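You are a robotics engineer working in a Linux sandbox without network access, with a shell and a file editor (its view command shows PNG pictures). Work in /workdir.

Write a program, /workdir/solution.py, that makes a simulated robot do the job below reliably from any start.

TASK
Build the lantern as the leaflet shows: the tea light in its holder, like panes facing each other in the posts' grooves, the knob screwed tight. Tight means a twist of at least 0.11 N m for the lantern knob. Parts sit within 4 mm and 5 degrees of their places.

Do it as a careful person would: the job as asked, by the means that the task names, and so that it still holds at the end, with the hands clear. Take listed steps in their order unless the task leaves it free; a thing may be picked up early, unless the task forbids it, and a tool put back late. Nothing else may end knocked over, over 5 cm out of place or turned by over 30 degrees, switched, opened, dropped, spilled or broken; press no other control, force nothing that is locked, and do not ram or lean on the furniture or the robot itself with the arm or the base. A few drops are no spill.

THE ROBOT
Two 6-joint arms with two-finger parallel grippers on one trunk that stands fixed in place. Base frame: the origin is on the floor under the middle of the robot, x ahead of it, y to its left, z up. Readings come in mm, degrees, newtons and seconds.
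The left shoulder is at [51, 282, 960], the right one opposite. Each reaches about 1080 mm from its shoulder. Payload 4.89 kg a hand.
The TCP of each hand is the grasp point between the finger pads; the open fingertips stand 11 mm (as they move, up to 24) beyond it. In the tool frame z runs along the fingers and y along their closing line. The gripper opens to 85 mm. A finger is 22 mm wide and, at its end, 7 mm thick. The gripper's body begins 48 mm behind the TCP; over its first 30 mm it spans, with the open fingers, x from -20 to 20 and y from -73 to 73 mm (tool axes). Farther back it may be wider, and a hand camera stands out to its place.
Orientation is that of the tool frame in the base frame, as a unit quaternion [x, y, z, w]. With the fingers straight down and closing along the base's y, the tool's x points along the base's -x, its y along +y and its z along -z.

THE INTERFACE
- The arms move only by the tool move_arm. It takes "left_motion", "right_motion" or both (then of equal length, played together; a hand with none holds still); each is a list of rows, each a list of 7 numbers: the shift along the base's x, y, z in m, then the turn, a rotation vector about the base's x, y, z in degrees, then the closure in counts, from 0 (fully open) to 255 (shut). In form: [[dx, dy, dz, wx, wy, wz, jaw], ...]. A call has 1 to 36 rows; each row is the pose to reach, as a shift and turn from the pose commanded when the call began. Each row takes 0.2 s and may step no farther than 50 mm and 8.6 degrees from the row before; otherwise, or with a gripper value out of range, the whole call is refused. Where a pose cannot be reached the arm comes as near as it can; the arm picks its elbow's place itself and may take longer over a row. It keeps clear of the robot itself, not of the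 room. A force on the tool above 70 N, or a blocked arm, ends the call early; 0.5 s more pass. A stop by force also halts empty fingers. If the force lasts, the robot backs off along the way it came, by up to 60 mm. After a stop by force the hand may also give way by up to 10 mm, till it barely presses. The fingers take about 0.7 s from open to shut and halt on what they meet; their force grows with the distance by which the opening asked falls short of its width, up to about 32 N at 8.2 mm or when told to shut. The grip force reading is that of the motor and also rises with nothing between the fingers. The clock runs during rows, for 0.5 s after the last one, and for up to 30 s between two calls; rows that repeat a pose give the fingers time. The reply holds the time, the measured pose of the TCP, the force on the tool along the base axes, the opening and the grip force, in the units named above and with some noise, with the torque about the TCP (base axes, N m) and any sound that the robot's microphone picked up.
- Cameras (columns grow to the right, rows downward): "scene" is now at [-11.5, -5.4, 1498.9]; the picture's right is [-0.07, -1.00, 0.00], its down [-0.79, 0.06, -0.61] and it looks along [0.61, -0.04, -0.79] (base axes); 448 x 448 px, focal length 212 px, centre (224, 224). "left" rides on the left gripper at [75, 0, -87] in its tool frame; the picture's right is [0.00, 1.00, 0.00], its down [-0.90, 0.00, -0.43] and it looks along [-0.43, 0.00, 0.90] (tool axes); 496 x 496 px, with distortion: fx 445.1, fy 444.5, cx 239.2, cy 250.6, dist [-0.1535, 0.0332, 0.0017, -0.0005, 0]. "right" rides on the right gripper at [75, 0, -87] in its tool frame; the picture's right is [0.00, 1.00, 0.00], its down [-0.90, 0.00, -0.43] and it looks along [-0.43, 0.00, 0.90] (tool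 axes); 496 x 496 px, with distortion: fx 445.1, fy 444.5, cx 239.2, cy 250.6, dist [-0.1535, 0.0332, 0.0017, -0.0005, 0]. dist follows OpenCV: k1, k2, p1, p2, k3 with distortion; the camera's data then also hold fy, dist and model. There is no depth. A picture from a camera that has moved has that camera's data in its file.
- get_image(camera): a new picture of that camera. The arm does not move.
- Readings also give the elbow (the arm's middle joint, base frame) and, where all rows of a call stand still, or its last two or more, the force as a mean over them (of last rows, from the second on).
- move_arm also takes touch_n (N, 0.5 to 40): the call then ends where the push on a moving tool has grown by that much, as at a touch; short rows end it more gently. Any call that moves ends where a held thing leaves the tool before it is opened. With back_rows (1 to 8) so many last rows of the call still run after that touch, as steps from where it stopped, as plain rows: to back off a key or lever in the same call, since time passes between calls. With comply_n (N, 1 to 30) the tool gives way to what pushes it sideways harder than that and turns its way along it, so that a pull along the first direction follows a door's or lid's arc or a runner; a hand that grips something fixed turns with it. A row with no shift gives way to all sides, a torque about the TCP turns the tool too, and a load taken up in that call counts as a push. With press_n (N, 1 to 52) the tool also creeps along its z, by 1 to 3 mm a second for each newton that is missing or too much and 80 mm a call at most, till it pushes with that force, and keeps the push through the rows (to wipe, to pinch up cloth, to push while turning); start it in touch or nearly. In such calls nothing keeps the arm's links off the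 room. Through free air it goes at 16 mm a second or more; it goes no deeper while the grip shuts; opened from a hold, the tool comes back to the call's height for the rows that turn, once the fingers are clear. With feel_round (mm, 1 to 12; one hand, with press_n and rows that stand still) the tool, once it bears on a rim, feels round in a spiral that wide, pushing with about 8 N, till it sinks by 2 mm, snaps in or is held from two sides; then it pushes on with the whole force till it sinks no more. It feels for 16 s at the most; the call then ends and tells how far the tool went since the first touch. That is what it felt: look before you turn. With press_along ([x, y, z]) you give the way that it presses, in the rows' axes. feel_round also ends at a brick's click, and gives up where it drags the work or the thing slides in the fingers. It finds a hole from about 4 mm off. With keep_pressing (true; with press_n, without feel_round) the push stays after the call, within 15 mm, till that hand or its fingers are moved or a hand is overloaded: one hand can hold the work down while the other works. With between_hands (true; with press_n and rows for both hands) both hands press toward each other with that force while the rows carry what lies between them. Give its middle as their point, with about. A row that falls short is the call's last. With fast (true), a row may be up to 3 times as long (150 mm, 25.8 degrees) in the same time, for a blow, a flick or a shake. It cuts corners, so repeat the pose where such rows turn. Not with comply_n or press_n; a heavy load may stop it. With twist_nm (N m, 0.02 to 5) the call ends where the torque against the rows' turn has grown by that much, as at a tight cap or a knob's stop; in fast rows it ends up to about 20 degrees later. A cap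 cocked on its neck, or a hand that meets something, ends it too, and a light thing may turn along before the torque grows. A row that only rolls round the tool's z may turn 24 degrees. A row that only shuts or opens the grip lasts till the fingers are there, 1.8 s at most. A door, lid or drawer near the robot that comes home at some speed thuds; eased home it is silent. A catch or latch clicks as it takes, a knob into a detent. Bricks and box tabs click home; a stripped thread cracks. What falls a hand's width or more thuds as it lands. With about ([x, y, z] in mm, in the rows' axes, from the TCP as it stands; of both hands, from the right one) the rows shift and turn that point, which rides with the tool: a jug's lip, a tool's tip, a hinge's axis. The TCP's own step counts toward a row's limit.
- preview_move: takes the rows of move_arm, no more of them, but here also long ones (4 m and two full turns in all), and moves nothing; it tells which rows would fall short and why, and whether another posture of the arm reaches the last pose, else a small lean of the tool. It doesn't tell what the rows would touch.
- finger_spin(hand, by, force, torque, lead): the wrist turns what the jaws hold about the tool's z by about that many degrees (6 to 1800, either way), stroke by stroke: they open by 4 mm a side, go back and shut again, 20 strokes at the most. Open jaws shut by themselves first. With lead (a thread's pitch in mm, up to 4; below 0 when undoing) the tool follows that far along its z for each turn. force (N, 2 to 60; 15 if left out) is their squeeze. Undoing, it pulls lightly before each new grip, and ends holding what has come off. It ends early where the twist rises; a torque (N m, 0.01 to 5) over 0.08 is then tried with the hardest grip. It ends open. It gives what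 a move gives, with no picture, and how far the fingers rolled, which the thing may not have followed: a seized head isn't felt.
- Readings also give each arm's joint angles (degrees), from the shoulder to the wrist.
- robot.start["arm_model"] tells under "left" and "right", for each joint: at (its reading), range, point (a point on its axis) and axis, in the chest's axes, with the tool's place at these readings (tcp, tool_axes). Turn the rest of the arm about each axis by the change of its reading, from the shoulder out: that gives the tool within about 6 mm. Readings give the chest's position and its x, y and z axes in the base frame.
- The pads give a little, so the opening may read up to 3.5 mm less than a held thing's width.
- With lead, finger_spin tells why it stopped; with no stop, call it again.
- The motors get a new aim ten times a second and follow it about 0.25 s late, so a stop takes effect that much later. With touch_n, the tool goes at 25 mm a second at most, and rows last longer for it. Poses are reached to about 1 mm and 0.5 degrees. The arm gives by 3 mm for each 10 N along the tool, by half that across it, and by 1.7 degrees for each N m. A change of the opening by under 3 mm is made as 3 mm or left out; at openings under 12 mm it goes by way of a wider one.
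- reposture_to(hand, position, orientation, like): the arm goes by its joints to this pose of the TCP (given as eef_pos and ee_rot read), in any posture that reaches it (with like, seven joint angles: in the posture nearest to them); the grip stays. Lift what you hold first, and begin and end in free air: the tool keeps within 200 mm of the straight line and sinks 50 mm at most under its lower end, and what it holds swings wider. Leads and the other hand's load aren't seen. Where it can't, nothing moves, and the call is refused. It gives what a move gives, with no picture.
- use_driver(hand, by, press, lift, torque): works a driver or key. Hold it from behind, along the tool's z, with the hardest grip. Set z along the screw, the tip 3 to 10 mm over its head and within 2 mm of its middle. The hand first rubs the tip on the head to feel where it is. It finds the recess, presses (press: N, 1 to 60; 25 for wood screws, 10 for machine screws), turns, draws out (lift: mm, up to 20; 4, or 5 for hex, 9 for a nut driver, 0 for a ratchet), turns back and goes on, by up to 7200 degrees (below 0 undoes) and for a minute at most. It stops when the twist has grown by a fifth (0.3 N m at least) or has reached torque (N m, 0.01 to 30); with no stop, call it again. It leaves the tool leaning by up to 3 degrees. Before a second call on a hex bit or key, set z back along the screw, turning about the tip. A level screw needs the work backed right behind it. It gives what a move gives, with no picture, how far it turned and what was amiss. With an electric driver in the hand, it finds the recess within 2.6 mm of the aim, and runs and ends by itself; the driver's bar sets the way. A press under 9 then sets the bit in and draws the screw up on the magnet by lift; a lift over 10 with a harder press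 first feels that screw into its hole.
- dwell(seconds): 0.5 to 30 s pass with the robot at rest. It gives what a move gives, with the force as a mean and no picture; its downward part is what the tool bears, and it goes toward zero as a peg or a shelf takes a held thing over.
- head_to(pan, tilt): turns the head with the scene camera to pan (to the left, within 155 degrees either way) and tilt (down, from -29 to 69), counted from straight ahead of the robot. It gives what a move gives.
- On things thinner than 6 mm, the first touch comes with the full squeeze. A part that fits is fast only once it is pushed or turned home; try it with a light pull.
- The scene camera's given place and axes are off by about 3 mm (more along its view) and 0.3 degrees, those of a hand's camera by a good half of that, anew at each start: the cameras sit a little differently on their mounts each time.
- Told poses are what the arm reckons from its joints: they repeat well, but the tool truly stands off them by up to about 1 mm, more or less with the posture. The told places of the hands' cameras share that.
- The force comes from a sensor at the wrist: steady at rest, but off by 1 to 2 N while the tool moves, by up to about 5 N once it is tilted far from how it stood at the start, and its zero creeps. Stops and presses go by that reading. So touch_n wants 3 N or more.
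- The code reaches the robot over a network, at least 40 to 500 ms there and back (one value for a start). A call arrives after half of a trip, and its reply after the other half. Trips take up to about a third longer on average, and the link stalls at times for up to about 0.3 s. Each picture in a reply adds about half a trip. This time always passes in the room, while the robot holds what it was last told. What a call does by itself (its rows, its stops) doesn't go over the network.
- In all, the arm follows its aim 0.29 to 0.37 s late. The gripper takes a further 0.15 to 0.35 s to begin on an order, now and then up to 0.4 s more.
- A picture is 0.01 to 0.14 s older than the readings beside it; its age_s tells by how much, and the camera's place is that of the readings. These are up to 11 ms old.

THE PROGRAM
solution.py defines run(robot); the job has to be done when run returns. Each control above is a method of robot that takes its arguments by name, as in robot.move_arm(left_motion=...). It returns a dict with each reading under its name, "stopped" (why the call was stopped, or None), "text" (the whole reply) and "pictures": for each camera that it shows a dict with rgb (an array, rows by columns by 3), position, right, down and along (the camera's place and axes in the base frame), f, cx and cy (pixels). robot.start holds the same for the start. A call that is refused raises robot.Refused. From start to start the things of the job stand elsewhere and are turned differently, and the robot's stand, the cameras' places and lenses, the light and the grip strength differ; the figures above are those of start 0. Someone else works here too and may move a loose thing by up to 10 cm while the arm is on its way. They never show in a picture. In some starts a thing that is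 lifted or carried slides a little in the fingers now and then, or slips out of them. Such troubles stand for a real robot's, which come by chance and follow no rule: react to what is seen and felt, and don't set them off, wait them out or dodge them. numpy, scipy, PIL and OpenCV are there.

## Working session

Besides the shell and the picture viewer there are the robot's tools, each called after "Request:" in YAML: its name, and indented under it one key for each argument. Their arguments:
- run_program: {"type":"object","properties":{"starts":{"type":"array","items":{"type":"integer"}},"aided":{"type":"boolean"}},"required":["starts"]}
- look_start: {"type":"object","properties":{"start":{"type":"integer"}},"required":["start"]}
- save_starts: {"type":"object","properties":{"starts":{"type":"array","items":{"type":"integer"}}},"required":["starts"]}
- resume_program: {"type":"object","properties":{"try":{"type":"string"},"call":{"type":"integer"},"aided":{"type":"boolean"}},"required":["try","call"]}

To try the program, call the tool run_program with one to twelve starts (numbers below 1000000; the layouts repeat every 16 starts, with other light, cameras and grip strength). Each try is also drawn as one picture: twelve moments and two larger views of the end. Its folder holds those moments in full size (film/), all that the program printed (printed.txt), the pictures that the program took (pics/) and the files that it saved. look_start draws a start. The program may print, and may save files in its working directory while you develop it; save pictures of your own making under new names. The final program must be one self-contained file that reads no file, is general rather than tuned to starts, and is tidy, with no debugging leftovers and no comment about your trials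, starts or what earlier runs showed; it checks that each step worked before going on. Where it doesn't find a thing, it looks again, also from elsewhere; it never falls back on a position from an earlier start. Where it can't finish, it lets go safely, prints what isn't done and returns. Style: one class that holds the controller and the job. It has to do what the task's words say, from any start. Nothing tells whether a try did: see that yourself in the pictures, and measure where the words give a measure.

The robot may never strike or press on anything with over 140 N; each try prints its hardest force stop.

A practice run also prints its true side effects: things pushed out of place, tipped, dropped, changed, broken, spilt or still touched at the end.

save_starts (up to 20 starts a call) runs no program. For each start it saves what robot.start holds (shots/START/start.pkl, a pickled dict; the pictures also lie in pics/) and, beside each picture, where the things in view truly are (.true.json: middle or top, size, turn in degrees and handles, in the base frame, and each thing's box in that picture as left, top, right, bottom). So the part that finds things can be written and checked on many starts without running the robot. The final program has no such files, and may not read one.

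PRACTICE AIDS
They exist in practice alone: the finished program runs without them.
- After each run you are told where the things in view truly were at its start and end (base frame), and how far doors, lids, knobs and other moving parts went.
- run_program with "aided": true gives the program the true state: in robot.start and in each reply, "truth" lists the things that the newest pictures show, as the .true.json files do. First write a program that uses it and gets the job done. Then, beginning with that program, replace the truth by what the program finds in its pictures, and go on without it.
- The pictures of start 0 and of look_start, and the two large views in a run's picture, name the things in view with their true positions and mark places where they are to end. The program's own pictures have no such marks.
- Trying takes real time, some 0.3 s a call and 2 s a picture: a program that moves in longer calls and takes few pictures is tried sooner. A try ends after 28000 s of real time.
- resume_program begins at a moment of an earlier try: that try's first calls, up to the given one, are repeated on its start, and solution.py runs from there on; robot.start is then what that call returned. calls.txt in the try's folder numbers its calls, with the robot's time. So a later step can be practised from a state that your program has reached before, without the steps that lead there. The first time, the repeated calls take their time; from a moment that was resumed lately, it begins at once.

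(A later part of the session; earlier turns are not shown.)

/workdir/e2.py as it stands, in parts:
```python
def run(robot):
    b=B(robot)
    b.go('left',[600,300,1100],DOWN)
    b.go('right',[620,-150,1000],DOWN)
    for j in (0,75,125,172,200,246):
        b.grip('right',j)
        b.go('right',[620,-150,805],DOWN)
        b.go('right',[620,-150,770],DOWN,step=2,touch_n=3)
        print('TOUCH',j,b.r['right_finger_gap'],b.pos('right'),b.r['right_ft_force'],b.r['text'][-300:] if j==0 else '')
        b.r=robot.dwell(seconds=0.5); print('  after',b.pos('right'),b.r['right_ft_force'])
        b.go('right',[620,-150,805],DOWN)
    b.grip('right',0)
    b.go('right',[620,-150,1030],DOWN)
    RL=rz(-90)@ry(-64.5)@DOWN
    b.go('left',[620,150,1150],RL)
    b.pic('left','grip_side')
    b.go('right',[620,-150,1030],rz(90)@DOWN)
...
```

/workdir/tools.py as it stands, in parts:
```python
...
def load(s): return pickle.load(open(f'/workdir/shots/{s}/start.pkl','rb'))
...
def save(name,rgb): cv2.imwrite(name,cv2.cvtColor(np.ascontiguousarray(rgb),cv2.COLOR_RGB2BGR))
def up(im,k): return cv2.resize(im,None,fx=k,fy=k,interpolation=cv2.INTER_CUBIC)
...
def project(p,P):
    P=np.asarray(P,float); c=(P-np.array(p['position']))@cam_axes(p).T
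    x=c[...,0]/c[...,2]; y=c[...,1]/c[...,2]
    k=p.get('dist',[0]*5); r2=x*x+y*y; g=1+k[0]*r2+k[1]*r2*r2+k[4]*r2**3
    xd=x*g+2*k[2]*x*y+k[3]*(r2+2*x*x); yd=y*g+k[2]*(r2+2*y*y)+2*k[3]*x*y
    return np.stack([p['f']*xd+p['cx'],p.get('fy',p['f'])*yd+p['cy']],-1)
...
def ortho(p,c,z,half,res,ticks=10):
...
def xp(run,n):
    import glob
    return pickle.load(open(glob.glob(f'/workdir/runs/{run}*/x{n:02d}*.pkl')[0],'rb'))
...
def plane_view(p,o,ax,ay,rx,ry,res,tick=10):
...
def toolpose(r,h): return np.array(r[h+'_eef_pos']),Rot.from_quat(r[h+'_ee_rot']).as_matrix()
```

```bash
mkdir -p /workdir/src; cd /workdir/src; cat > a_geom.py <<'EOF'
"""Builds the lantern kit: holder, tea light, posts, panes, top frame, roof, knob.

Lengths are in mm, angles in degrees, poses are 4 x 4 matrices in the robot's base frame.
A part's own frame has its origin in the middle of its underside and z up.
"""
import itertools
from functools import lru_cache
from types import SimpleNamespace as Record

import cv2
import numpy as np
from scipy import ndimage
from scipy.spatial import ConvexHull
from scipy.spatial.transform import Rotation

X, Y, Z = np.eye(3)


# ---------------------------------------------------------------- poses

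def pose(rotation=None, position=(0, 0, 0)):
    matrix = np.eye(4)
    matrix[:3, 3] = position
    if rotation is not None:
        matrix[:3, :3] = rotation
    return matrix


def turn(vector):
    """The pose that turns by a rotation vector."""
    return pose(Rotation.from_rotvec(vector, degrees=True).as_matrix())


def shift(vector):
    return pose(None, vector)


def inverse(matrix):
    return pose(matrix[:3, :3].T, -matrix[:3, :3].T @ matrix[:3, 3])


def apply(matrix, points):
    return np.asarray(points, float) @ matrix[:3, :3].T + matrix[:3, 3]


def turn_between(a, b):
    """The rotation vector, in base axes, that takes pose a's axes to pose b's."""
    return Rotation.from_matrix(b[:3, :3] @ a[:3, :3].T).as_rotvec(degrees=True)


def nudge(step, pivot=np.zeros(3)):
    """The pose that turns by step[3:] about a pivot and shifts by step[:3]."""
    return shift(pivot + step[:3]) @ turn(step[3:]) @ shift(-pivot)


def norm(vector):
    return np.linalg.norm(vector, axis=-1)


def angle(a, b):
    return np.degrees(np.arccos(np.clip(a @ b / norm(a) / norm(b), -1, 1)))


def wrap(degrees):
    return (degrees + 180) % 360 - 180


DOWN = turn(180 * Y)


# ---------------------------------------------------------------- shapes

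def rectangle(half_x, half_y, z, x=0, y=0):
    return np.array([[x + a * half_x, y + b * half_y, z]
                     for a, b in ((-1, -1), (1, -1), (1, 1), (-1, 1))], float)


def circle(radius, z, count=16):
    t = np.linspace(0, 2 * np.pi, count, endpoint=False)
    return np.c_[radius * np.cos(t), radius * np.sin(t), np.full(count, z)]


def solid(*corners):
    """A convex body: its corners, and its faces as rows (normal, offset)."""
    corners = np.vstack(corners)
    hull = ConvexHull(corners)
    return Record(corners=corners, triangles=hull.simplices,
                  faces=np.unique(hull.equations.round(5), axis=0))


def box(half_x, half_y, low, high, x=0, y=0):
    return solid(rectangle(half_x, half_y, low, x, y), rectangle(half_x, half_y, high, x, y))


def drum(radius, low, high):
    return solid(circle(radius, low), circle(radius, high))


def skin(solids, spacing):
    """Points spread over the surface of some solids."""
    points = []
    for body in solids:
        for a, b, c in body.corners[body.triangles]:
            n = int(max(norm(a - b), norm(b - c), norm(c - a)) / spacing) + 1
            i, j = np.triu_indices(n + 1)
            points.append(a + np.outer(i, b - a) / n + np.outer(n - j, c - a) / n)
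    points = np.vstack(points)
    return points[np.unique(np.round(points / spacing * 1.5), axis=0, return_index=True)[1]]


def line(a, b, spacing=3.0):
    """Samples along a straight edge, as rows (point, tangent)."""
    a, b = np.asarray(a, float), np.asarray(b, float)
    length = norm(b - a)
    count = max(3, int(length / spacing))
    margin = min(1.5, length / 3) / length
    points = a + np.outer(np.linspace(margin, 1 - margin, count), b - a)
    return np.c_[points, np.tile((b - a) / length, (count, 1))]


def loop(corners, spacing=3.0):
    return np.vstack([line(a, b, spacing) for a, b in zip(corners, np.roll(corners, -1, 0))])


def rungs(lower, upper, spacing=4.0):
    return np.vstack([line(a, b, spacing) for a, b in zip(lower, upper)])


def ring(radius, z):
    points = circle(radius, z, int(radius * 2.5))
    return np.c_[points, np.cross(Z, points) / radius]


def shape(colour, solids, edges, height, barrels=()):
    """A part's model. Barrels (radius, low, high) add the outlines of round walls."""
    return Record(colour=colour, solids=solids, edges=np.vstack(edges), height=height,
                  barrels=barrels, skin=skin(solids, 6))


SOCKETS = rectangle(50, 50, 0)
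BASE_TOP, SOCKET_FLOOR, HOLDER_FLOOR, LIGHT_TOP = 24.0, 6.0, 2.0, 24.0
POST, PANE, FRAME, POCKET = 135.0, 105.0, 17.0, 11.0
PLUG, EAVE, CAP_FOOT, CAP_TOP, STUD_TOP = 10.0, 14.0, 43.0, 59.0, 68.0


def post_section(z):
    outline = [(-9, -9), (9, -9), (9, -2.3), (4, -2.3), (4, 2.3), (9, 2.3), (9, 9),
               (2.3, 9), (2.3, 4), (-2.3, 4), (-2.3, 9), (-9, 9)]
    return np.array([[x, y, z] for x, y in outline], float)


def pane_shape(colour):
    low, high = rectangle(45, 1.5, 0), rectangle(45, 1.5, PANE)
    return shape(colour, [box(45, 1.5, 0, PANE)], [loop(low), loop(high), rungs(low, high)], PANE)


SHAPES = {
    "base": shape("brown", [box(66, 66, 0, BASE_TOP)],
                  [loop(rectangle(66, 66, BASE_TOP), 4)]
                  + [loop(rectangle(9.5, 9.5, BASE_TOP, x, y), 2.5) for x, y, _ in SOCKETS], BASE_TOP),
    "holder": shape("gold", [drum(22, 0, 15)], [ring(22, 15), ring(22, 0)], 15, [(22, 1, 14)]),
    "light": shape("white", [drum(19, 0, LIGHT_TOP), drum(4, LIGHT_TOP, 41)],
                   [ring(19, LIGHT_TOP), ring(19, 0)], LIGHT_TOP, [(19, 1, 23)]),
    "post": shape("white", [box(9, 9, 0, POST)],
                  [loop(post_section(POST), 1.5), loop(rectangle(9, 9, 0), 2),
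                   rungs(rectangle(9, 9, 0), rectangle(9, 9, POST))], POST),
    "red pane": pane_shape("red"),
    "blue pane": pane_shape("blue"),
    "frame": shape("brown", [box(66, 14, 0, FRAME, y=s * 52) for s in (-1, 1)]
                   + [box(14, 66, 0, FRAME, x=s * 52) for s in (-1, 1)],
                   [loop(rectangle(half, half, z)) for half in (66, 38) for z in (0, FRAME)]
                   + [rungs(rectangle(66, 66, 0), rectangle(66, 66, FRAME))], FRAME),
    "roof": shape("green", [box(37, 37, 0, PLUG), box(17, 17, CAP_FOOT, CAP_TOP), drum(2.5, CAP_TOP, STUD_TOP),
                            solid(rectangle(70, 70, PLUG), rectangle(70, 70, EAVE), rectangle(17, 17, CAP_FOOT))],
                  [loop(rectangle(70, 70, EAVE), 4), loop(rectangle(70, 70, PLUG), 4),
                   loop(rectangle(17, 17, CAP_TOP), 2),
                   rungs(rectangle(17, 17, CAP_FOOT), rectangle(17, 17, CAP_TOP), 2)],
                  EAVE, [(2.5, CAP_TOP, STUD_TOP)]),
    "knob": shape("gold", [drum(9, 0, 11), solid(circle(9, 11), circle(14, 13), circle(14, 24.5), circle(9, 28))],
                  [ring(14, 24.5), ring(14, 13), ring(9, 0)], 28, [(14, 13, 24.5), (9, 0, 11)]),
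}


def part(kind, where):
    return Record(kind=kind, shape=SHAPES[kind], solids=SHAPES[kind].solids, pose=where)


def middle(thing):
    return apply(thing.pose, thing.shape.height / 2 * Z)


def tip_reach(gap):
    """How far the fingertips stand beyond the TCP."""
    return np.interp(gap, [20, 27, 43, 60, 85], [24.2, 24.0, 22.1, 18.8, 11.0])


@lru_cache(maxsize=None)
def gripper(gap):
    """The hand's solids in the tool frame: fingers and palm, then camera and wrist."""
    tip, half = tip_reach(gap), gap / 2
    fingers = [solid(rectangle(15, 23, -49), rectangle(20, 43, -85), rectangle(38, 38, -105))]
    for s in (-1, 1):
        def slab(half_x, inner, outer, z):
            return rectangle(half_x, (outer - inner) / 2, z, y=s * (inner + outer) / 2)
        fingers += [solid(slab(11, half, half + 7.5, tip), slab(11, half, half + 7.5, tip - 38)),
                    solid(slab(8, half + 7, half + 14, tip - 6), slab(8, half + 7, half + 14, tip - 38)),
                    solid(slab(15, half + 2, half + 18, tip - 37), slab(17, half + 2, half + 34, tip - 45),
                          slab(20, 6, 65 + gap / 10, -70 - gap / 4), slab(20, 6, 45, -95))]
    rear = [box(34, 14, -125, -84, x=66), box(14, 19, -123, -85, x=-43), drum(42, -290, -105)]
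    return Record(fingers=fingers, solids=fingers + rear)


@lru_cache(maxsize=None)
def gripper_skin(gap):
    return skin(gripper(gap).solids, 7)


def hidden(eye, points, bodies):
    """Which points some body (anything with solids and a pose) hides from the eye."""
    result = np.zeros(len(points), bool)
    for body in bodies:
        local = inverse(body.pose)
        start, ends = apply(local, eye), apply(local, points)
        for piece in body.solids:
            normals, offsets = piece.faces[:, :3], piece.faces[:, 3] + 0.15
            a, b = normals @ start + offsets, ends @ normals.T + offsets
            with np.errstate(divide="ignore", invalid="ignore"):
                crossing = a / (a - b)
            enter = np.where(a > 0, np.where(b < a, crossing, np.inf), 0).max(1)
            leave = np.where((a <= 0) & (b > 0), crossing, 1).min(1)
            result |= enter < leave
    return result


def clearance(points, bodies):
    """A lower bound on the distance from the points to the bodies; negative inside."""
    least = np.inf
    for body in bodies:
        local = apply(inverse(body.pose), points)
        for piece in body.solids:
            near = local[np.all((local > piece.corners.min(0) - 30) & (local < piece.corners.max(0) + 30), 1)]
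            if len(near):
                least = min(least, (near @ piece.faces[:, :3].T + piece.faces[:, 3]).max(1).min())
    return min(least, 30.0)


EOF
cat > b_vision.py <<'EOF'
# ---------------------------------------------------------------- pictures

def project(view, points):
    """Pixel places of points, and whether they fall inside the picture."""
    local = apply(inverse(view.camera), points)
    depth = np.maximum(local[..., 2], 1.0)
    x, y = local[..., 0] / depth, local[..., 1] / depth
    k1, k2, p1, p2, k3 = view.dist
    r2 = np.minimum(x * x + y * y, 1.0)
    radial = 1 + r2 * (k1 + r2 * (k2 + r2 * k3))
    u = view.focal[0] * (x * radial + 2 * p1 * x * y + p2 * (r2 + 2 * x * x)) + view.centre[0]
    v = view.focal[1] * (y * radial + 2 * p2 * x * y + p1 * (r2 + 2 * y * y)) + view.centre[1]
    rows, columns = view.image.shape[:2]
    inside = (local[..., 2] > 30) & (u > 4) & (u < columns - 5) & (v > 4) & (v < rows - 5)
    return np.stack([u, v], -1), inside


def sample(image, pixels):
    return cv2.remap(image, pixels.astype(np.float32), None, cv2.INTER_LINEAR, borderMode=cv2.BORDER_REPLICATE)


def rays(view, pixels):
    matrix = np.array([[view.focal[0], 0, view.centre[0]], [0, view.focal[1], view.centre[1]], [0, 0, 1]])
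    flat = cv2.undistortPoints(np.asarray(pixels, float).reshape(-1, 1, 2), matrix, view.dist).reshape(-1, 2)
    return np.c_[flat, np.ones(len(flat))] @ view.camera[:3, :3].T


def make_view(picture, mount, hands):
    """A picture with its camera's pose, corrected by the mount, and the hands that may be in it."""
    axes = Rotation.from_matrix(np.array([picture["right"], picture["down"], picture["along"]]).T)
    told = pose(axes.as_matrix(), picture["position"])
    return Record(image=np.asarray(picture["rgb"], np.float32), told=told, camera=told @ mount, hands=hands,
                  focal=(picture["f"], picture.get("fy", picture["f"])), centre=(picture["cx"], picture["cy"]),
                  dist=np.array(picture.get("dist", [0] * 5), float), colours=None)


def ramp(values, zero, one):
    return np.clip((values - zero) / (one - zero), 0, 1)


def colour_maps(view):
    """How much each pixel looks like each of the parts' colours, judged against the pale green board."""
    if view.colours is None:
        logs = np.log(cv2.GaussianBlur(view.image, (0, 0), 0.7) + 4)
        few = logs[::4, ::4].reshape(-1, 3)
        pale = few[(np.ptp(few, axis=1) < 0.3) & (few.mean(1) > np.percentile(few.mean(1), 90) - 0.5)]
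        board = pale[pale[:, 0] - pale[:, 1] <= np.percentile(pale[:, 0] - pale[:, 1], 70)] if len(pale) else few
        logs -= np.median(board, 0)
        light, red, blue = logs.mean(2), logs[..., 0] - logs[..., 1], logs[..., 2] - logs[..., 1]
        lit = ramp(light, -2.0, -1.6)
        rows, columns = light.shape
        grid = np.stack(np.meshgrid(np.arange(2, columns, 4), np.arange(2, rows, 4)), -1)
        eye = view.camera[:3, 3]
        covered = hidden(eye, eye + 400 * rays(view, grid), view.hands).reshape(grid.shape[:2])
        covered = ndimage.binary_dilation(covered, iterations=2).astype(np.float32)
        view.colours = {
            "open": 1 - cv2.resize(covered, (columns, rows), interpolation=cv2.INTER_NEAREST),
            "brown": lit * ramp(red, 0.12, 0.22) * ramp(red, 0.7, 0.55) * ramp(red + blue, 0.0, 0.1),
            "gold": lit * ramp(blue, -0.3, -0.45) * ramp(red, -0.05, 0.05),
            "green": lit * ramp(red, -0.15, -0.3) * ramp(blue, -0.12, -0.25),
            "red": lit * ramp(red, 0.4, 0.6) * ramp(blue, -0.5, -0.3),
            "blue": lit * ramp(blue, 0.12, 0.25) * ramp(red, 0.15, 0.05),
            "white": ramp(light, -0.05, 0.15) * ramp(red, 0.02, 0.07) * ramp(blue, -0.2, -0.1),
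        }
    return view.colours


# ---------------------------------------------------------------- fitting models to edges

PROFILE_STEP = 0.5


def edges_in_view(view, thing, bodies, reach):
    """The thing's visible edge samples, with the picture's contrast across each up to `reach` pixels away."""
    eye = view.camera[:3, 3]
    edges = [thing.shape.edges]
    local_eye = apply(inverse(thing.pose), eye)
    for radius, low, high in thing.shape.barrels:
        spread = np.arccos(min(1.0, radius / max(norm(local_eye[:2]), 1e-6)))
        for bearing in np.arctan2(local_eye[1], local_eye[0]) + np.array([-spread, spread]) * 1.0:
            foot = radius * np.array([np.cos(bearing), np.sin(bearing), 0])
            edges.append(line(foot + low * Z, foot + high * Z, 1.2))
    edges = np.vstack(edges)
    points, tangents = apply(thing.pose, edges[:, :3]), edges[:, 3:] @ thing.pose[:3, :3].T
    pixels, keep = project(view, points)
    along = project(view, points + tangents)[0] - pixels
    keep &= norm(along) > 0.3 * view.focal[0] / norm(points - eye)
    others = [body for body in bodies if body is not thing] + view.hands
    keep &= ~hidden(eye, points, [thing])
    for margin in np.array([[1, 1, 0], [-1, -1, 0], [1, -1, 0], [-1, 1, 0]]) @ view.camera[:3, :3].T:
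        keep[keep] = ~hidden(eye, points[keep] + 0.8 * margin, others)
    points, pixels, along = points[keep], pixels[keep], along[keep]
    if len(points) == 0:
        return None
    along /= norm(along)[:, None]
    across = np.c_[-along[:, 1], along[:, 0]]
    offsets = np.arange(-reach - 1, reach + 1.01, PROFILE_STEP)
    track = pixels[:, None] + offsets[None, :, None] * across[:, None]
    profile = sum(sample(view.image, track + k * along[:, None]) for k in (-2, -1, 0, 1, 2)) / 5
    contrast = norm(profile[:, 4:] - profile[:, :-4]) / 2
    slope = np.stack([np.sum((project(view, points + 0.1 * axis)[0] - pixels) * across, 1) / 0.1
                      for axis in np.eye(3)], 1)
    return Record(points=points, slope=slope, contrast=contrast, offsets=offsets[2:-2])


def motion_rows(found, frame):
    """Pixels by which each sample moves for a shift (mm) and a turn (degrees) in a frame."""
    lever = np.radians(np.cross(found.points - frame[:3, 3], found.slope))
    return np.c_[found.slope @ frame[:3, :3], lever @ frame[:3, :3]]


def strength(contrast):
    contrast = np.maximum(contrast - 2, 0)
    return contrast / (contrast + 8)


def nearest_edges(found, width):
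    """For each sample, how far off the best nearby edge lies, and its strength."""
    c = found.contrast
    peak = (c[:, 1:-1] >= c[:, :-2]) & (c[:, 1:-1] > c[:, 2:])
    merit = peak * np.sqrt(c[:, 1:-1]) * np.exp(-0.5 * (found.offsets[1:-1] / width) ** 2)
    rows, k = np.arange(len(c)), merit.argmax(1) + 1
    before, top, after = c[rows, k - 1], c[rows, k], c[rows, k + 1]
    fine = 0.5 * (before - after) / np.minimum(before - 2 * top + after, -1e-6)
    return found.offsets[k] + PROFILE_STEP * np.clip(fine, -1, 1), strength(top) * (merit.max(1) > 0)


def best_step(founds, frame, spread):
    """The shift and turn in a frame, within about the spread, that lays the most samples on edges."""
    rows = np.vstack([motion_rows(found, frame) for found in founds]) * spread
    merit = strength(np.vstack([found.contrast for found in founds]))
    offsets = founds[0].offsets
    merit = np.pad(merit - 0.5 * ndimage.uniform_filter1d(merit, 17, axis=1), ((0, 0), (1, 1)))
    random = np.random.default_rng(0)
    steps = np.vstack([np.zeros(6), random.normal(size=(1500, 6)) * 0.7])
    effect = np.sqrt((rows ** 2).mean(0)) + 1e-6
    blur = min(4.0, max(1.0, effect.max() / 2.5))
    for _ in range(7):
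        smooth = ndimage.gaussian_filter1d(merit, blur / PROFILE_STEP, axis=1, mode="constant")
        index = np.rint((steps @ rows.T - offsets[0]) / PROFILE_STEP).astype(int) + 1
        score = smooth[np.arange(len(rows)), np.clip(index, 0, len(offsets) + 1)].mean(1)
        best = steps[np.argsort(-score * (1 - 0.01 * (steps ** 2).sum(1)))[:25]]
        scatter = np.minimum(0.6 * blur / effect, 0.3)
        steps = np.vstack([best, np.repeat(best, 24, 0) + random.normal(size=(600, 6)) * scatter])
        blur = max(0.5, blur * 0.65)
    return best[0] * spread


def search(views, thing, bodies, spread, frame=None):
    """Moves the thing to where its edges match best. The spread is in the frame, or level about its middle."""
    frame = shift(middle(thing)) if frame is None else frame
    for scale in (1.0, 0.3):
        nearest = min(norm(view.camera[:3, 3] - middle(thing)) for view in views)
        sway = max(spread[:3]) + np.radians(max(spread[3:])) * 60
        reach = int(np.clip(1.5 * scale * sway * views[0].focal[0] / nearest, 5, 40))
        founds = [found for found in (edges_in_view(view, thing, bodies, reach) for view in views) if found]
        if founds:
            step = best_step(founds, frame, scale * np.asarray(spread, float))
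            thing.pose = frame @ nudge(step) @ inverse(frame) @ thing.pose


def register(view, things, bodies, spread):
    """Shifts the camera so that things of known pose match the picture."""
    founds = [found for found in (edges_in_view(view, thing, bodies, 14) for thing in things) if found]
    if sum(len(found.points) for found in founds) > 30:
        view.camera = view.camera @ nudge(-best_step(founds, view.camera, np.asarray(spread, float)))


def refine(views, free, fixed, bodies, slack, mount_spread=None):
    """Least squares on the edges, for the poses of the free things and of the cameras.

    free lists (thing, spread, frame) as for search. Each camera is tied by its slack (mm, degrees)
    to view.told @ view.mount. With mount_spread, a further correction shared by all views is returned.
    """
    size = 6 * (len(free) + len(views) + 1)
    frames = [shift(middle(thing)) if frame is None else frame for thing, _, frame in free]
    spreads = np.r_[np.ravel([spread for _, spread, _ in free]), np.tile(np.repeat(slack, 3), len(views)),
                    np.repeat(mount_spread or (1e-4, 1e-4), 3)]
    state = np.zeros(size)
    for k, view in enumerate(views, len(free)):
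        offset = inverse(view.told @ view.mount) @ view.camera
        state[6 * k:6 * k + 6] = np.r_[offset[:3, 3], turn_between(np.eye(4), offset)]
    starts = [thing.pose for thing, _, _ in free]
    for width in (1.5, 1.0, 0.8):
        rows, misses, strengths = [], [], []
        for v, view in enumerate(views, len(free)):
            for t, thing in enumerate([entry[0] for entry in free] + list(fixed)):
                found = edges_in_view(view, thing, bodies, 3)
                if found:
                    block = np.zeros((len(found.points), size))
                    block[:, 6 * v:6 * v + 6] = block[:, -6:] = -motion_rows(found, view.camera)
                    if t < len(free):
                        block[:, 6 * t:6 * t + 6] = motion_rows(found, frames[t])
                    miss, weight = nearest_edges(found, width)
                    rows.append(block), misses.append(miss), strengths.append(weight)
        if not rows:
            break
        rows, misses, strengths = np.vstack(rows), np.concatenate(misses), np.concatenate(strengths)
        step = np.zeros(size)
        for _ in range(4):
            weight = strengths / (1 + ((misses - rows @ step) / (0.6 * width)) ** 2) ** 2 / 0.8 ** 2
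            step = np.linalg.solve((rows.T * weight) @ rows + np.diag(spreads ** -2.0),
                                   rows.T @ (weight * misses) - state / spreads ** 2)
        state += step
        for t, (thing, _, _) in enumerate(free):
            thing.pose = frames[t] @ nudge(state[6 * t:6 * t + 6]) @ inverse(frames[t]) @ starts[t]
        for v, view in enumerate(views, len(free)):
            view.camera = view.told @ view.mount @ nudge(state[-6:]) @ nudge(state[6 * v:6 * v + 6])
    return nudge(state[-6:])


def edge_support(views, thing, bodies):
    """The share of the thing's visible edge samples that lie on an edge in the pictures."""
    hits = []
    for view in views:
        found = edges_in_view(view, thing, bodies, 3)
        if found:
            miss, weight = nearest_edges(found, 1.0)
            hits.append((np.abs(miss) < 1.2) & (weight > 0.2))
    return np.concatenate(hits).mean() if sum(map(len, hits)) >= 12 else 0.0


EOF
sed -i 's/told=told, camera=told @ mount, hands=hands,/told=told, mount=mount, camera=told @ mount, hands=hands,/' b_vision.py
cd ..; cat > dev.py <<'EOF'
from tools import *
import time
exec(open('/workdir/src/a_geom.py').read()); exec(open('/workdir/src/b_vision.py').read())
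def hands_of(r,own):
    out=[]
    for h in ('left','right'):
        t,R=toolpose(r,h); g=gripper(round(r[h+'_finger_gap']))
        out.append(Record(pose=pose(R,t),solids=g.fingers if h==own else g.solids))
    return out
def xview(run,n,own,mount=np.eye(4)):
    p,r,_=xp(run,n); return make_view(p,mount,hands_of(r,own))
def draw(view,things,bodies,k=2,crop=True,margin=15):
    im=up(view.image.astype(np.uint8),k); allp=[]
    for t in things:
        f=edges_in_view(view,t,bodies,3)
        if not f: continue
        m,w=nearest_edges(f,1.0); px=project(view,f.points)[0]; allp.append(px)
        for (u,v),a,b in zip(px,m,w):
            cv2.circle(im,(int(((u+.5)*k-.5)*16),int(((v+.5)*k-.5)*16)),12,(0,255,0) if abs(a)<1.2 and b>.2 else (255,0,255),-1,cv2.LINE_AA,4)
    if crop and allp:
        a=np.vstack(allp); lo=np.maximum(a.min(0)-margin,0).astype(int)*k; hi=(a.max(0)+margin).astype(int)*k
        im=im[lo[1]:hi[1],lo[0]:hi[0]]
    return im[::-1,::-1]
def fitsize(im,s):
    k=s/max(im.shape[:2]); return cv2.resize(im,None,fx=k,fy=k,interpolation=cv2.INTER_AREA if k<1 else cv2.INTER_CUBIC)
def show(T): return np.r_[T[:3,3],Rotation.from_matrix(T[:3,:3]).as_euler('xyz',degrees=True)].round(2)
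EOF
cat > t1.py <<'EOF'
from dev import *
vs=[xview('005',n,'right') for n in range(1,8)]
base=part('base',shift([730,-100,769]))
t0=time.time()
for v in vs: register(v,[base],[base],[2,2,2,.1,.1,.3])
M=refine(vs,[(base,[5,5,5,.1,.1,2],None)],[],[base],(.15,.02),(2,.25))
print(time.time()-t0,'mount',show(M),'base',show(base.pose),edge_support(vs,base,[base]))
for v in vs: print(show(inverse(v.told@M)@v.camera))
# residual per edge
for v in (vs[0],vs[6]):
    f=edges_in_view(v,base,[base],3); m,w=nearest_edges(f,1.); L=apply(inverse(base.pose),f.points)
    ax=np.abs(f.slope[:,:2]).argmax(1); c=L[np.arange(len(L)),ax]; d=m/f.slope[np.arange(len(L)),ax]
    print([(a,k,round(float(np.median(d[(ax==a)&(np.abs(c-k)<.1)])),2)) for a in (0,1) for k in (-66,-59.5,-40.5,40.5,59.5,66)])
pickle.dump(M,open('tmp/MR.pkl','wb'))
vl=[xview('005',n,'left') for n in range(13,19)]
posts=[part('post',shift([655,y,769])@turn(a*Z)) for y,a in ((55,0),(110,-90),(165,180),(220,-90))]
rack=Record(pose=shift([655,137.5,769]),solids=[box(18,103,0,22)])
B=posts+[rack]
for v in vl: register(v,posts,B,[2,2,2,.1,.1,.3])
ML=refine(vl,[(p,[3,3,3,.3,.3,2],None) for p in posts],[],B,(.15,.02),(2,.25))
print('mount',show(ML)); pickle.dump(ML,open('tmp/ML.pkl','wb'))
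for p in posts: print(show(p.pose),edge_support(vl,p,B))
for v in vl: print(show(inverse(v.told@ML)@v.camera))
vr=[xview('005',n,'right',M) for n in (8,9,10)]; roof=part('roof',shift([825,-355,769]))
search(vr,roof,[],[2,2,1,1,1,2]); refine(vr,[(roof,[3,3,3,1,1,2],None)],[],[],(.15,.02)); print('roof',show(roof.pose))
vh=[xview('005',n,'right',M) for n in (11,12)]; ho=part('holder',shift([665,-235,769])); li=part('light',shift([745,-235,769]))
for t in (ho,li): search(vh,t,[],[2,2,1,.1,.1,.1]); refine(vh,[(t,[3,3,3,.1,.1,.1],None)],[],[],(.15,.02)); print(t.kind,show(t.pose))
save('tmp/a.png',grid([fitsize(i,560) for i in [draw(vs[4],[base],[base]),draw(vl[2],posts,B),draw(vr[2],[roof],[]),draw(vr[1],[roof],[]),draw(vh[1],[ho,li],[]),draw(vl[1],posts,B)]],3))
EOF
python3 t1.py
```

```text
0.2767035961151123 mount [ 1.28  0.27  0.9  -0.14 -0.05  0.04] base [729.15 -99.75 768.78   0.02  -0.04  -0.2 ] 0.9859484777517564
[-0.05 -0.13 -0.01  0.01 -0.    0.  ]
[ 0.02  0.03  0.03 -0.    0.   -0.  ]
[ 0.06  0.08 -0.07 -0.01  0.01 -0.  ]
[-0.04  0.05 -0.05 -0.01 -0.    0.  ]
[-0.   -0.08  0.07  0.01 -0.   -0.  ]
[-0.12 -0.05  0.07  0.   -0.01  0.  ]
[ 0.13  0.1  -0.03 -0.01  0.01  0.  ]
[(0, -66, 0.43), (0, -59.5, -0.02), (0, -40.5, 0.03), (0, 40.5, 0.12), (0, 59.5, 0.01), (0, 66, -0.01), (1, -66, -0.08), (1, -59.5, 0.07), (1, -40.5, 0.09), (1, 40.5, 0.07), (1, 59.5, 0.19), (1, 66, -0.03)]
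[(0, -66, 0.38), (0, -59.5, -0.17), (0, -40.5, 0.02), (0, 40.5, 0.08), (0, 59.5, 0.01), (0, 66, -0.08), (1, -66, -0.04), (1, -59.5, -0.0), (1, -40.5, 0.06), (1, 40.5, 0.03), (1, 59.5, 0.17), (1, 66, -0.07)]
mount [-0.54  1.31 -4.27  0.05  0.02  0.11]
[654.39  54.11 769.6   -0.1   -0.06  -0.15] 0.9375886524822695
[654.31 110.32 769.6    0.05  -0.04 -89.76] 0.968476357267951
[ 654.34  166.25  769.72    0.12    0.07 -179.98] 0.9598603839441536
[654.27 222.61 769.71   0.05  -0.01 -90.16] 0.9618208516886931
[-0.04  0.12 -0.08 -0.01 -0.    0.  ]
[-0.13 -0.06 -0.07  0.   -0.01  0.  ]
[ 0.    0.04  0.21 -0.01  0.   -0.01]
[ 0.08 -0.11 -0.05  0.01  0.01 -0.  ]
[ 0.05 -0.04  0.01  0.01  0.    0.  ]
[ 0.04  0.06 -0.04 -0.    0.    0.  ]
roof [ 824.35 -354.9   766.33    0.23   -0.12   -0.19]
holder [ 664.12 -234.45  768.57   -0.     -0.01   -0.03]
light [ 744.57 -234.57  768.17   -0.02    0.01    0.01]
```

View /workdir/tmp/a.png

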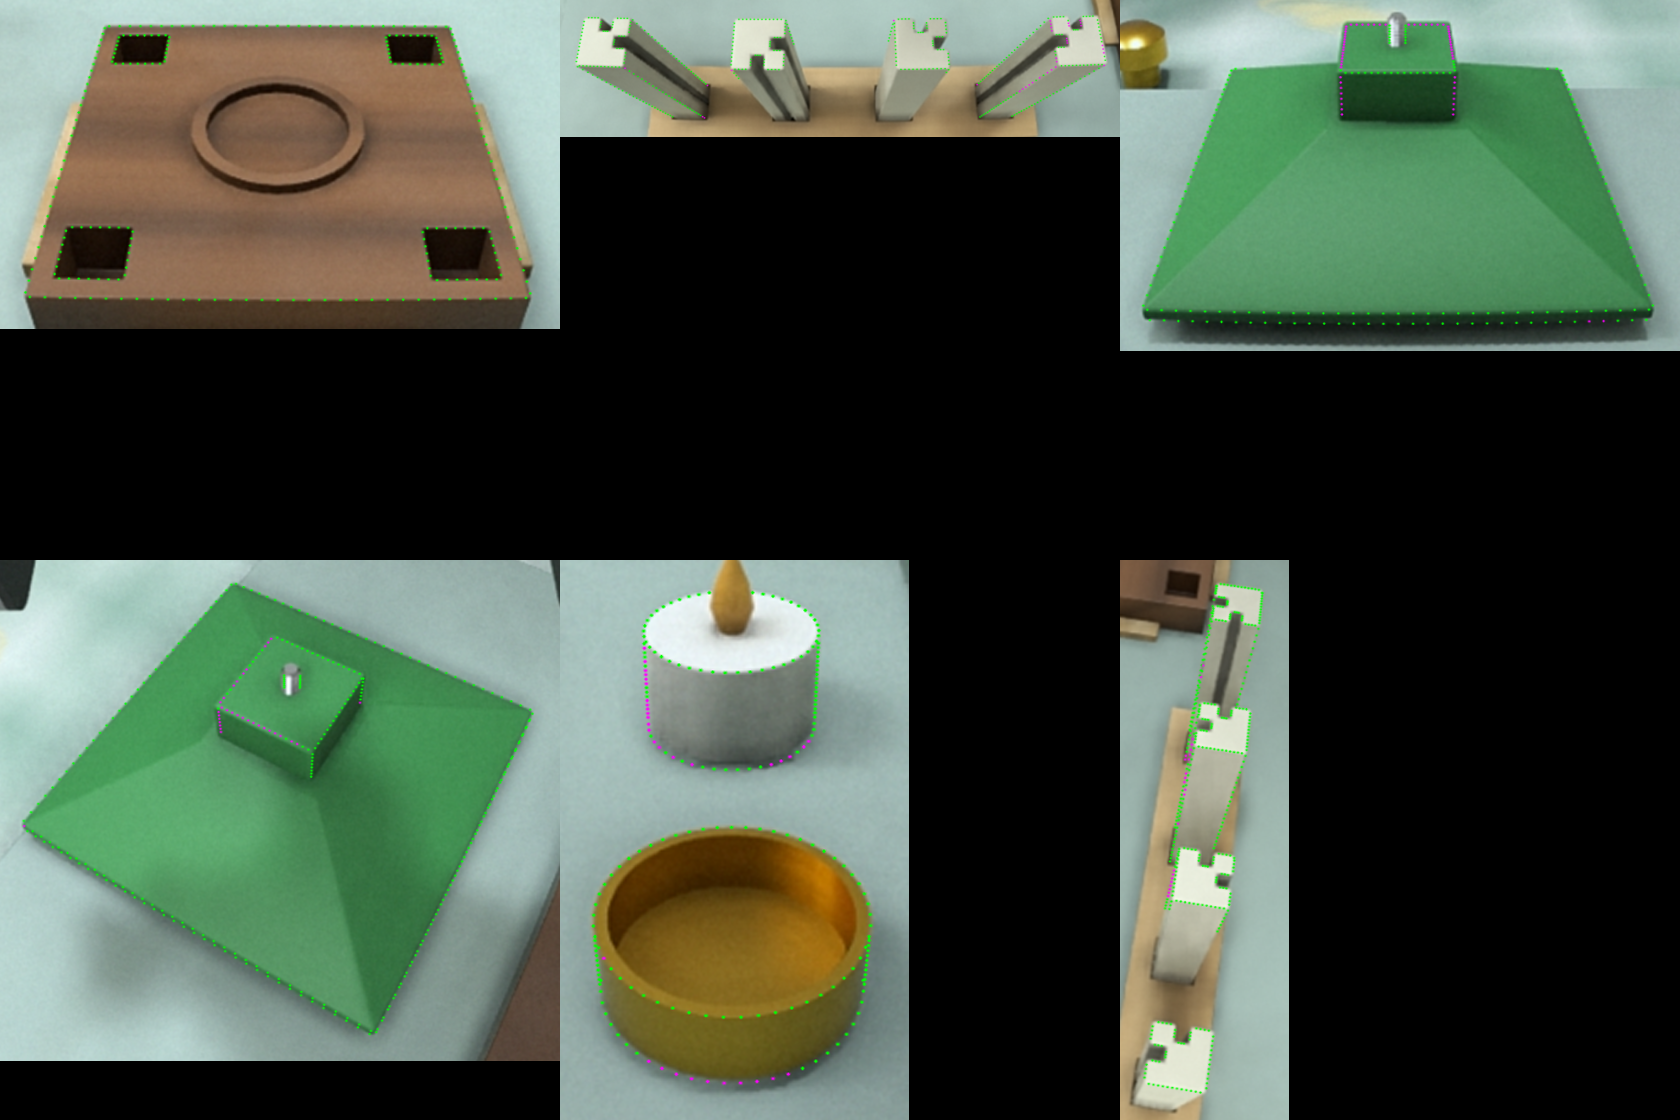

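```bash
cd /workdir; cat >> dev.py <<'EOF'
from scipy.optimize import minimize
def fitdims(views,make,x0,T,bodies=()):
    def cost(x):
        t=Record(shape=Record(edges=np.vstack(make(x)[0]),barrels=make(x)[1]),solids=T.solids,pose=T.pose)
        s=[]
        for v in views:
            f=edges_in_view(v,t,list(bodies),1)
            if f: s.append(np.sqrt(f.contrast[:,2]))
        return -np.concatenate(s).mean()
    x0=np.array(x0,float)
    r=minimize(cost,x0,method='Nelder-Mead',options=dict(initial_simplex=np.vstack([x0,x0+np.eye(len(x0))*.5]),xatol=.02,fatol=1e-3))
    return r.x.round(2),round(r.fun,2)
EOF
cat > t2.py <<'EOF'
from dev import *
M=pickle.load(open('tmp/MR.pkl','rb'))
vr=[xview('005',n,'right',M) for n in (8,9,10)]; roof=part('roof',shift([824.35,-354.9,768.8])@turn(-.19*Z))
roof.solids=[solid(rectangle(69,69,8),rectangle(69,69,10),rectangle(17,17,39)),box(17,17,40,55)]
print('eave top',fitdims(vr,lambda x:([loop(rectangle(x[0],x[0],x[1]))],[]),[70,11.3],roof))
print('eave bot',fitdims(vr,lambda x:([loop(rectangle(70,70,x[0]))],[]),[7.8],roof))
print('cap top',fitdims(vr,lambda x:([loop(rectangle(x[0],x[0],x[1]),1)],[]),[17.7,56],roof))
print('cap side',fitdims(vr,lambda x:([rungs(rectangle(x[0],x[0],42),rectangle(x[0],x[0],55),1)],[]),[17.8],roof))
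print('cap foot',fitdims(vr,lambda x:([loop(rectangle(18,18,x[0]),1)],[]),[40],roof))
print('stud',fitdims(vr,lambda x:([ring(x[0],x[1])],[(x[0],58,66)]),[2.8,67.5],roof))
vh=[xview('005',n,'right',M) for n in (11,12)]; ho=part('holder',shift([664.12,-234.45,768.8])); li=part('light',shift([744.57,-234.57,768.8])); ho.solids=[drum(21,0,14)]; li.solids=[drum(18,0,22.5)]
print('holder out',fitdims(vh,lambda x:([ring(x[0],x[1])],[]),[22,15],ho))
print('holder in',fitdims(vh,lambda x:([ring(x[0],x[1])],[]),[19.7,15],ho))
ho.solids=[]
print('holder floor',fitdims(vh[:1],lambda x:([ring(19.7,x[0])],[]),[2],ho))
print('light',fitdims(vh,lambda x:([ring(x[0],x[1])],[]),[19,23.5],li))
vs=[xview('005',n,'right',M) for n in range(1,8)]
base=part('base',shift([729.15,-99.75,768.8])@turn(-.2*Z))
print('ring in',fitdims(vs,lambda x:([ring(x[0],x[1])],[]),[22.8,28],base))
print('ring out',fitdims(vs,lambda x:([ring(x[0],x[1])],[]),[27,28],base))
print('socket',fitdims(vs,lambda x:([loop(rectangle(x[0],x[0],x[1],a,b)) for a,b,_ in SOCKETS*x[2]/50],[]),[9.5,24,50],base))
print('outline',fitdims(vs,lambda x:([loop(rectangle(x[0],x[0],x[1]))],[]),[66,24],base))
vl=[xview('005',n,'left',nudge(np.array([-.54,1.31,0,.05,.02,.11]))) for n in range(13,19)]
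ims=[]
v=vl[2]; p=xp('005',15)[0]
ims.append(ortho(p,(655,137),791,120,.4))
p=xp('002',15)[0]; ims.append(ortho(p,(796,167),787,140,.46))
p=xp('002',13)[0]; ims.append(plane_view(p,np.array([764.5,100,769]),-Y,-Z,(-65,65),(-115,5),.22))
save('tmp/a.png',grid(ims,3))
EOF
python3 t2.py
```

```text
eave top (array([69.77, 11.88]), np.float64(-5.86))
eave bot (array([7.3]), np.float64(-4.02))
cap top (array([17.81, 57.26]), np.float64(-4.97))
cap side (array([17.71]), np.float64(-4.34))
cap foot (array([40.27]), np.float64(-3.88))
stud (array([ 2.67, 66.96]), np.float64(-5.38))
holder out (array([22.  , 14.82]), np.float64(-5.7))
holder in (array([19.75, 14.88]), np.float64(-4.55))
holder floor (array([2.53]), np.float64(-2.73))
light (array([18.85, 23.37]), np.float64(-7.15))
ring in (array([22.53, 28.13]), np.float64(-5.54))
ring out (array([26.97, 28.19]), np.float64(-4.21))Traceback (most recent call last):
  File "/workdir/t2.py", line 21, in <module>
    print('socket',fitdims(vs,lambda x:([loop(rectangle(x[0],x[0],x[1],a,b)) for a,b,_ in SOCKETS*x[2]/50],[]),[9.5,24,50],base))
                   ~~~~~~~^^^^^^^^^^^^^^^^^^^^^^^^^^^^^^^^^^^^^^^^^^^^^^^^^^^^^^^^^^^^^^^^^^^^^^^^^^^^^^^^^^^^^^^^^^^^^^^^^^^^^^
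  File "/workdir/dev.py", line 37, in fitdims
    r=minimize(cost,x0,method='Nelder-Mead',options=dict(initial_simplex=np.vstack([x0,x0+np.eye(len(x0))*.5]),xatol=.02,fatol=1e-3))
    res = _minimize_neldermead(fun, x0, args, callback, bounds=bounds,
                               **options)
    fxr = func(xr)
    fx = function(np.copy(x), *(wrapper_args + args))
  File "/workdir/dev.py", line 35, in cost
    return -np.concatenate(s).mean()
            ~~~~~~~~~~~~~~^^^
ValueError: need at least one array to concatenate
```

View /workdir/tmp/a.png

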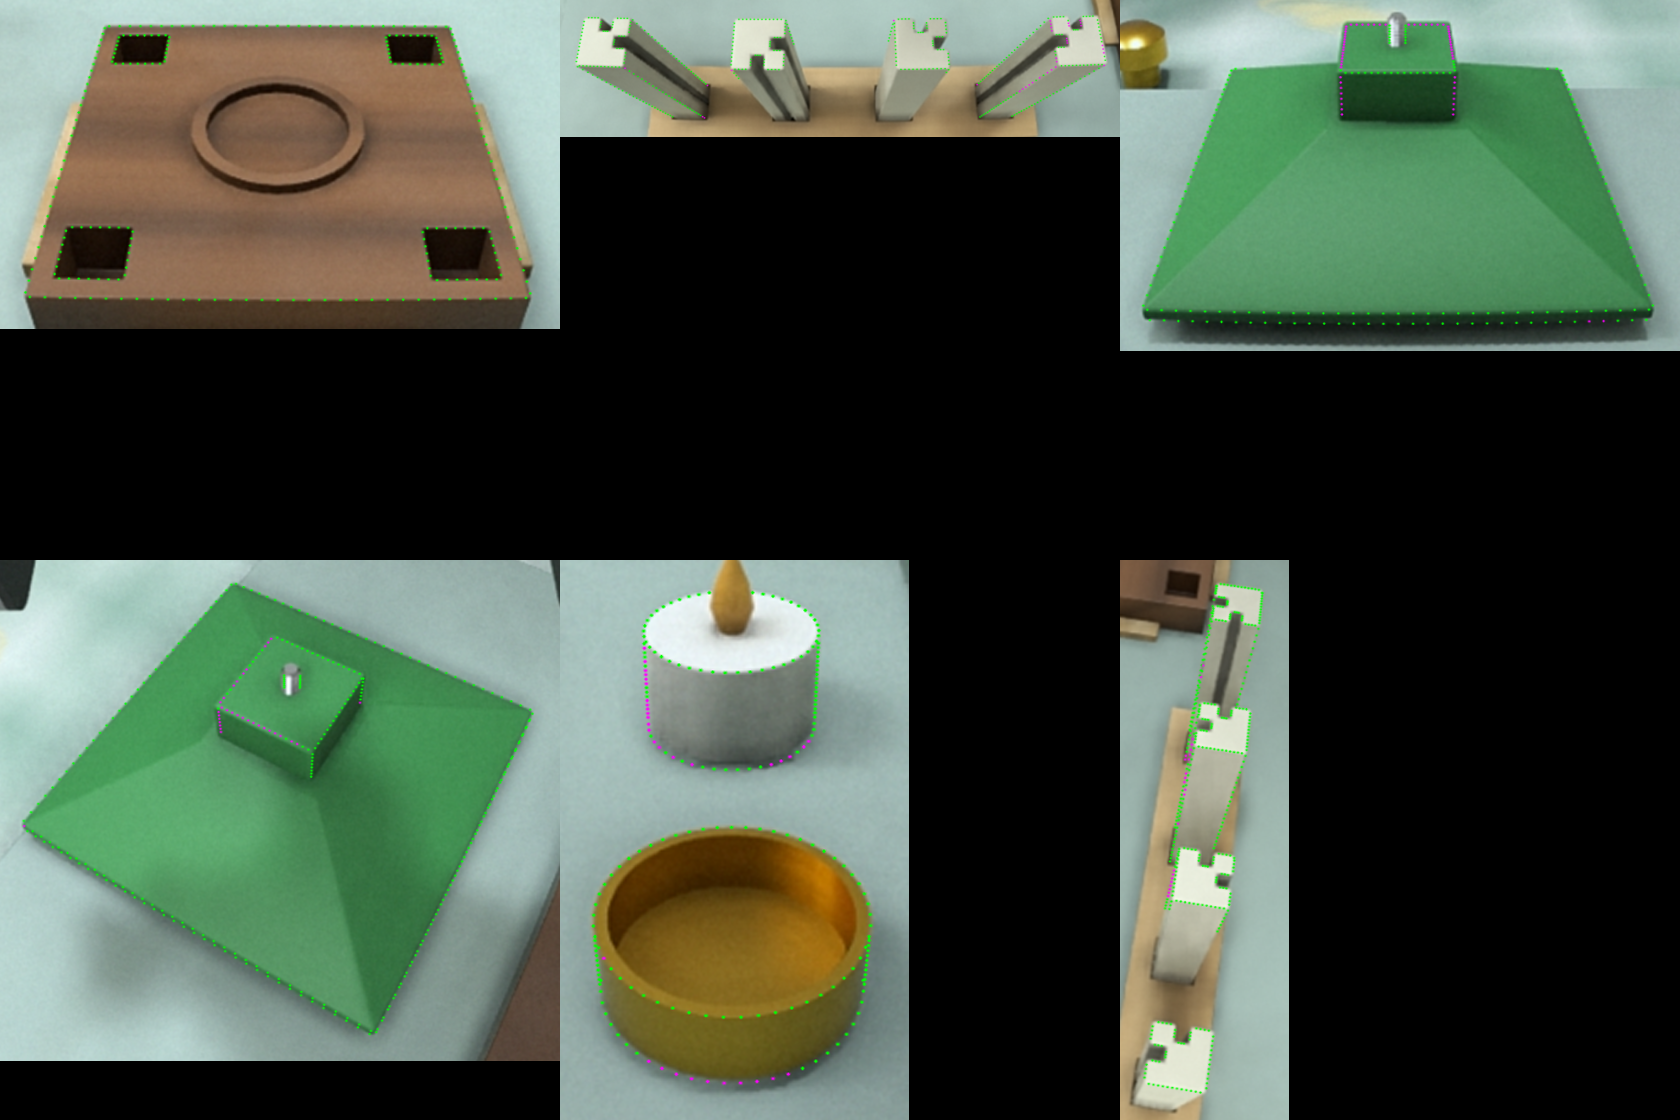

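```bash
cd /workdir; sed -i "s/^print('socket'/base.solids=[box(64,64,0,22)]\nprint('socket'/" t2.py; sed -i "s/save('tmp\/a.png',grid(ims,3))/save('tmp\/a.png',grid([fitsize(i,500) for i in ims],3))/" t2.py; python3 t2.py | tail -2
```

```text
socket (array([ 9.51, 23.94, 50.04]), np.float64(-7.21))
outline (array([65.83, 24.16]), np.float64(-5.9))
```

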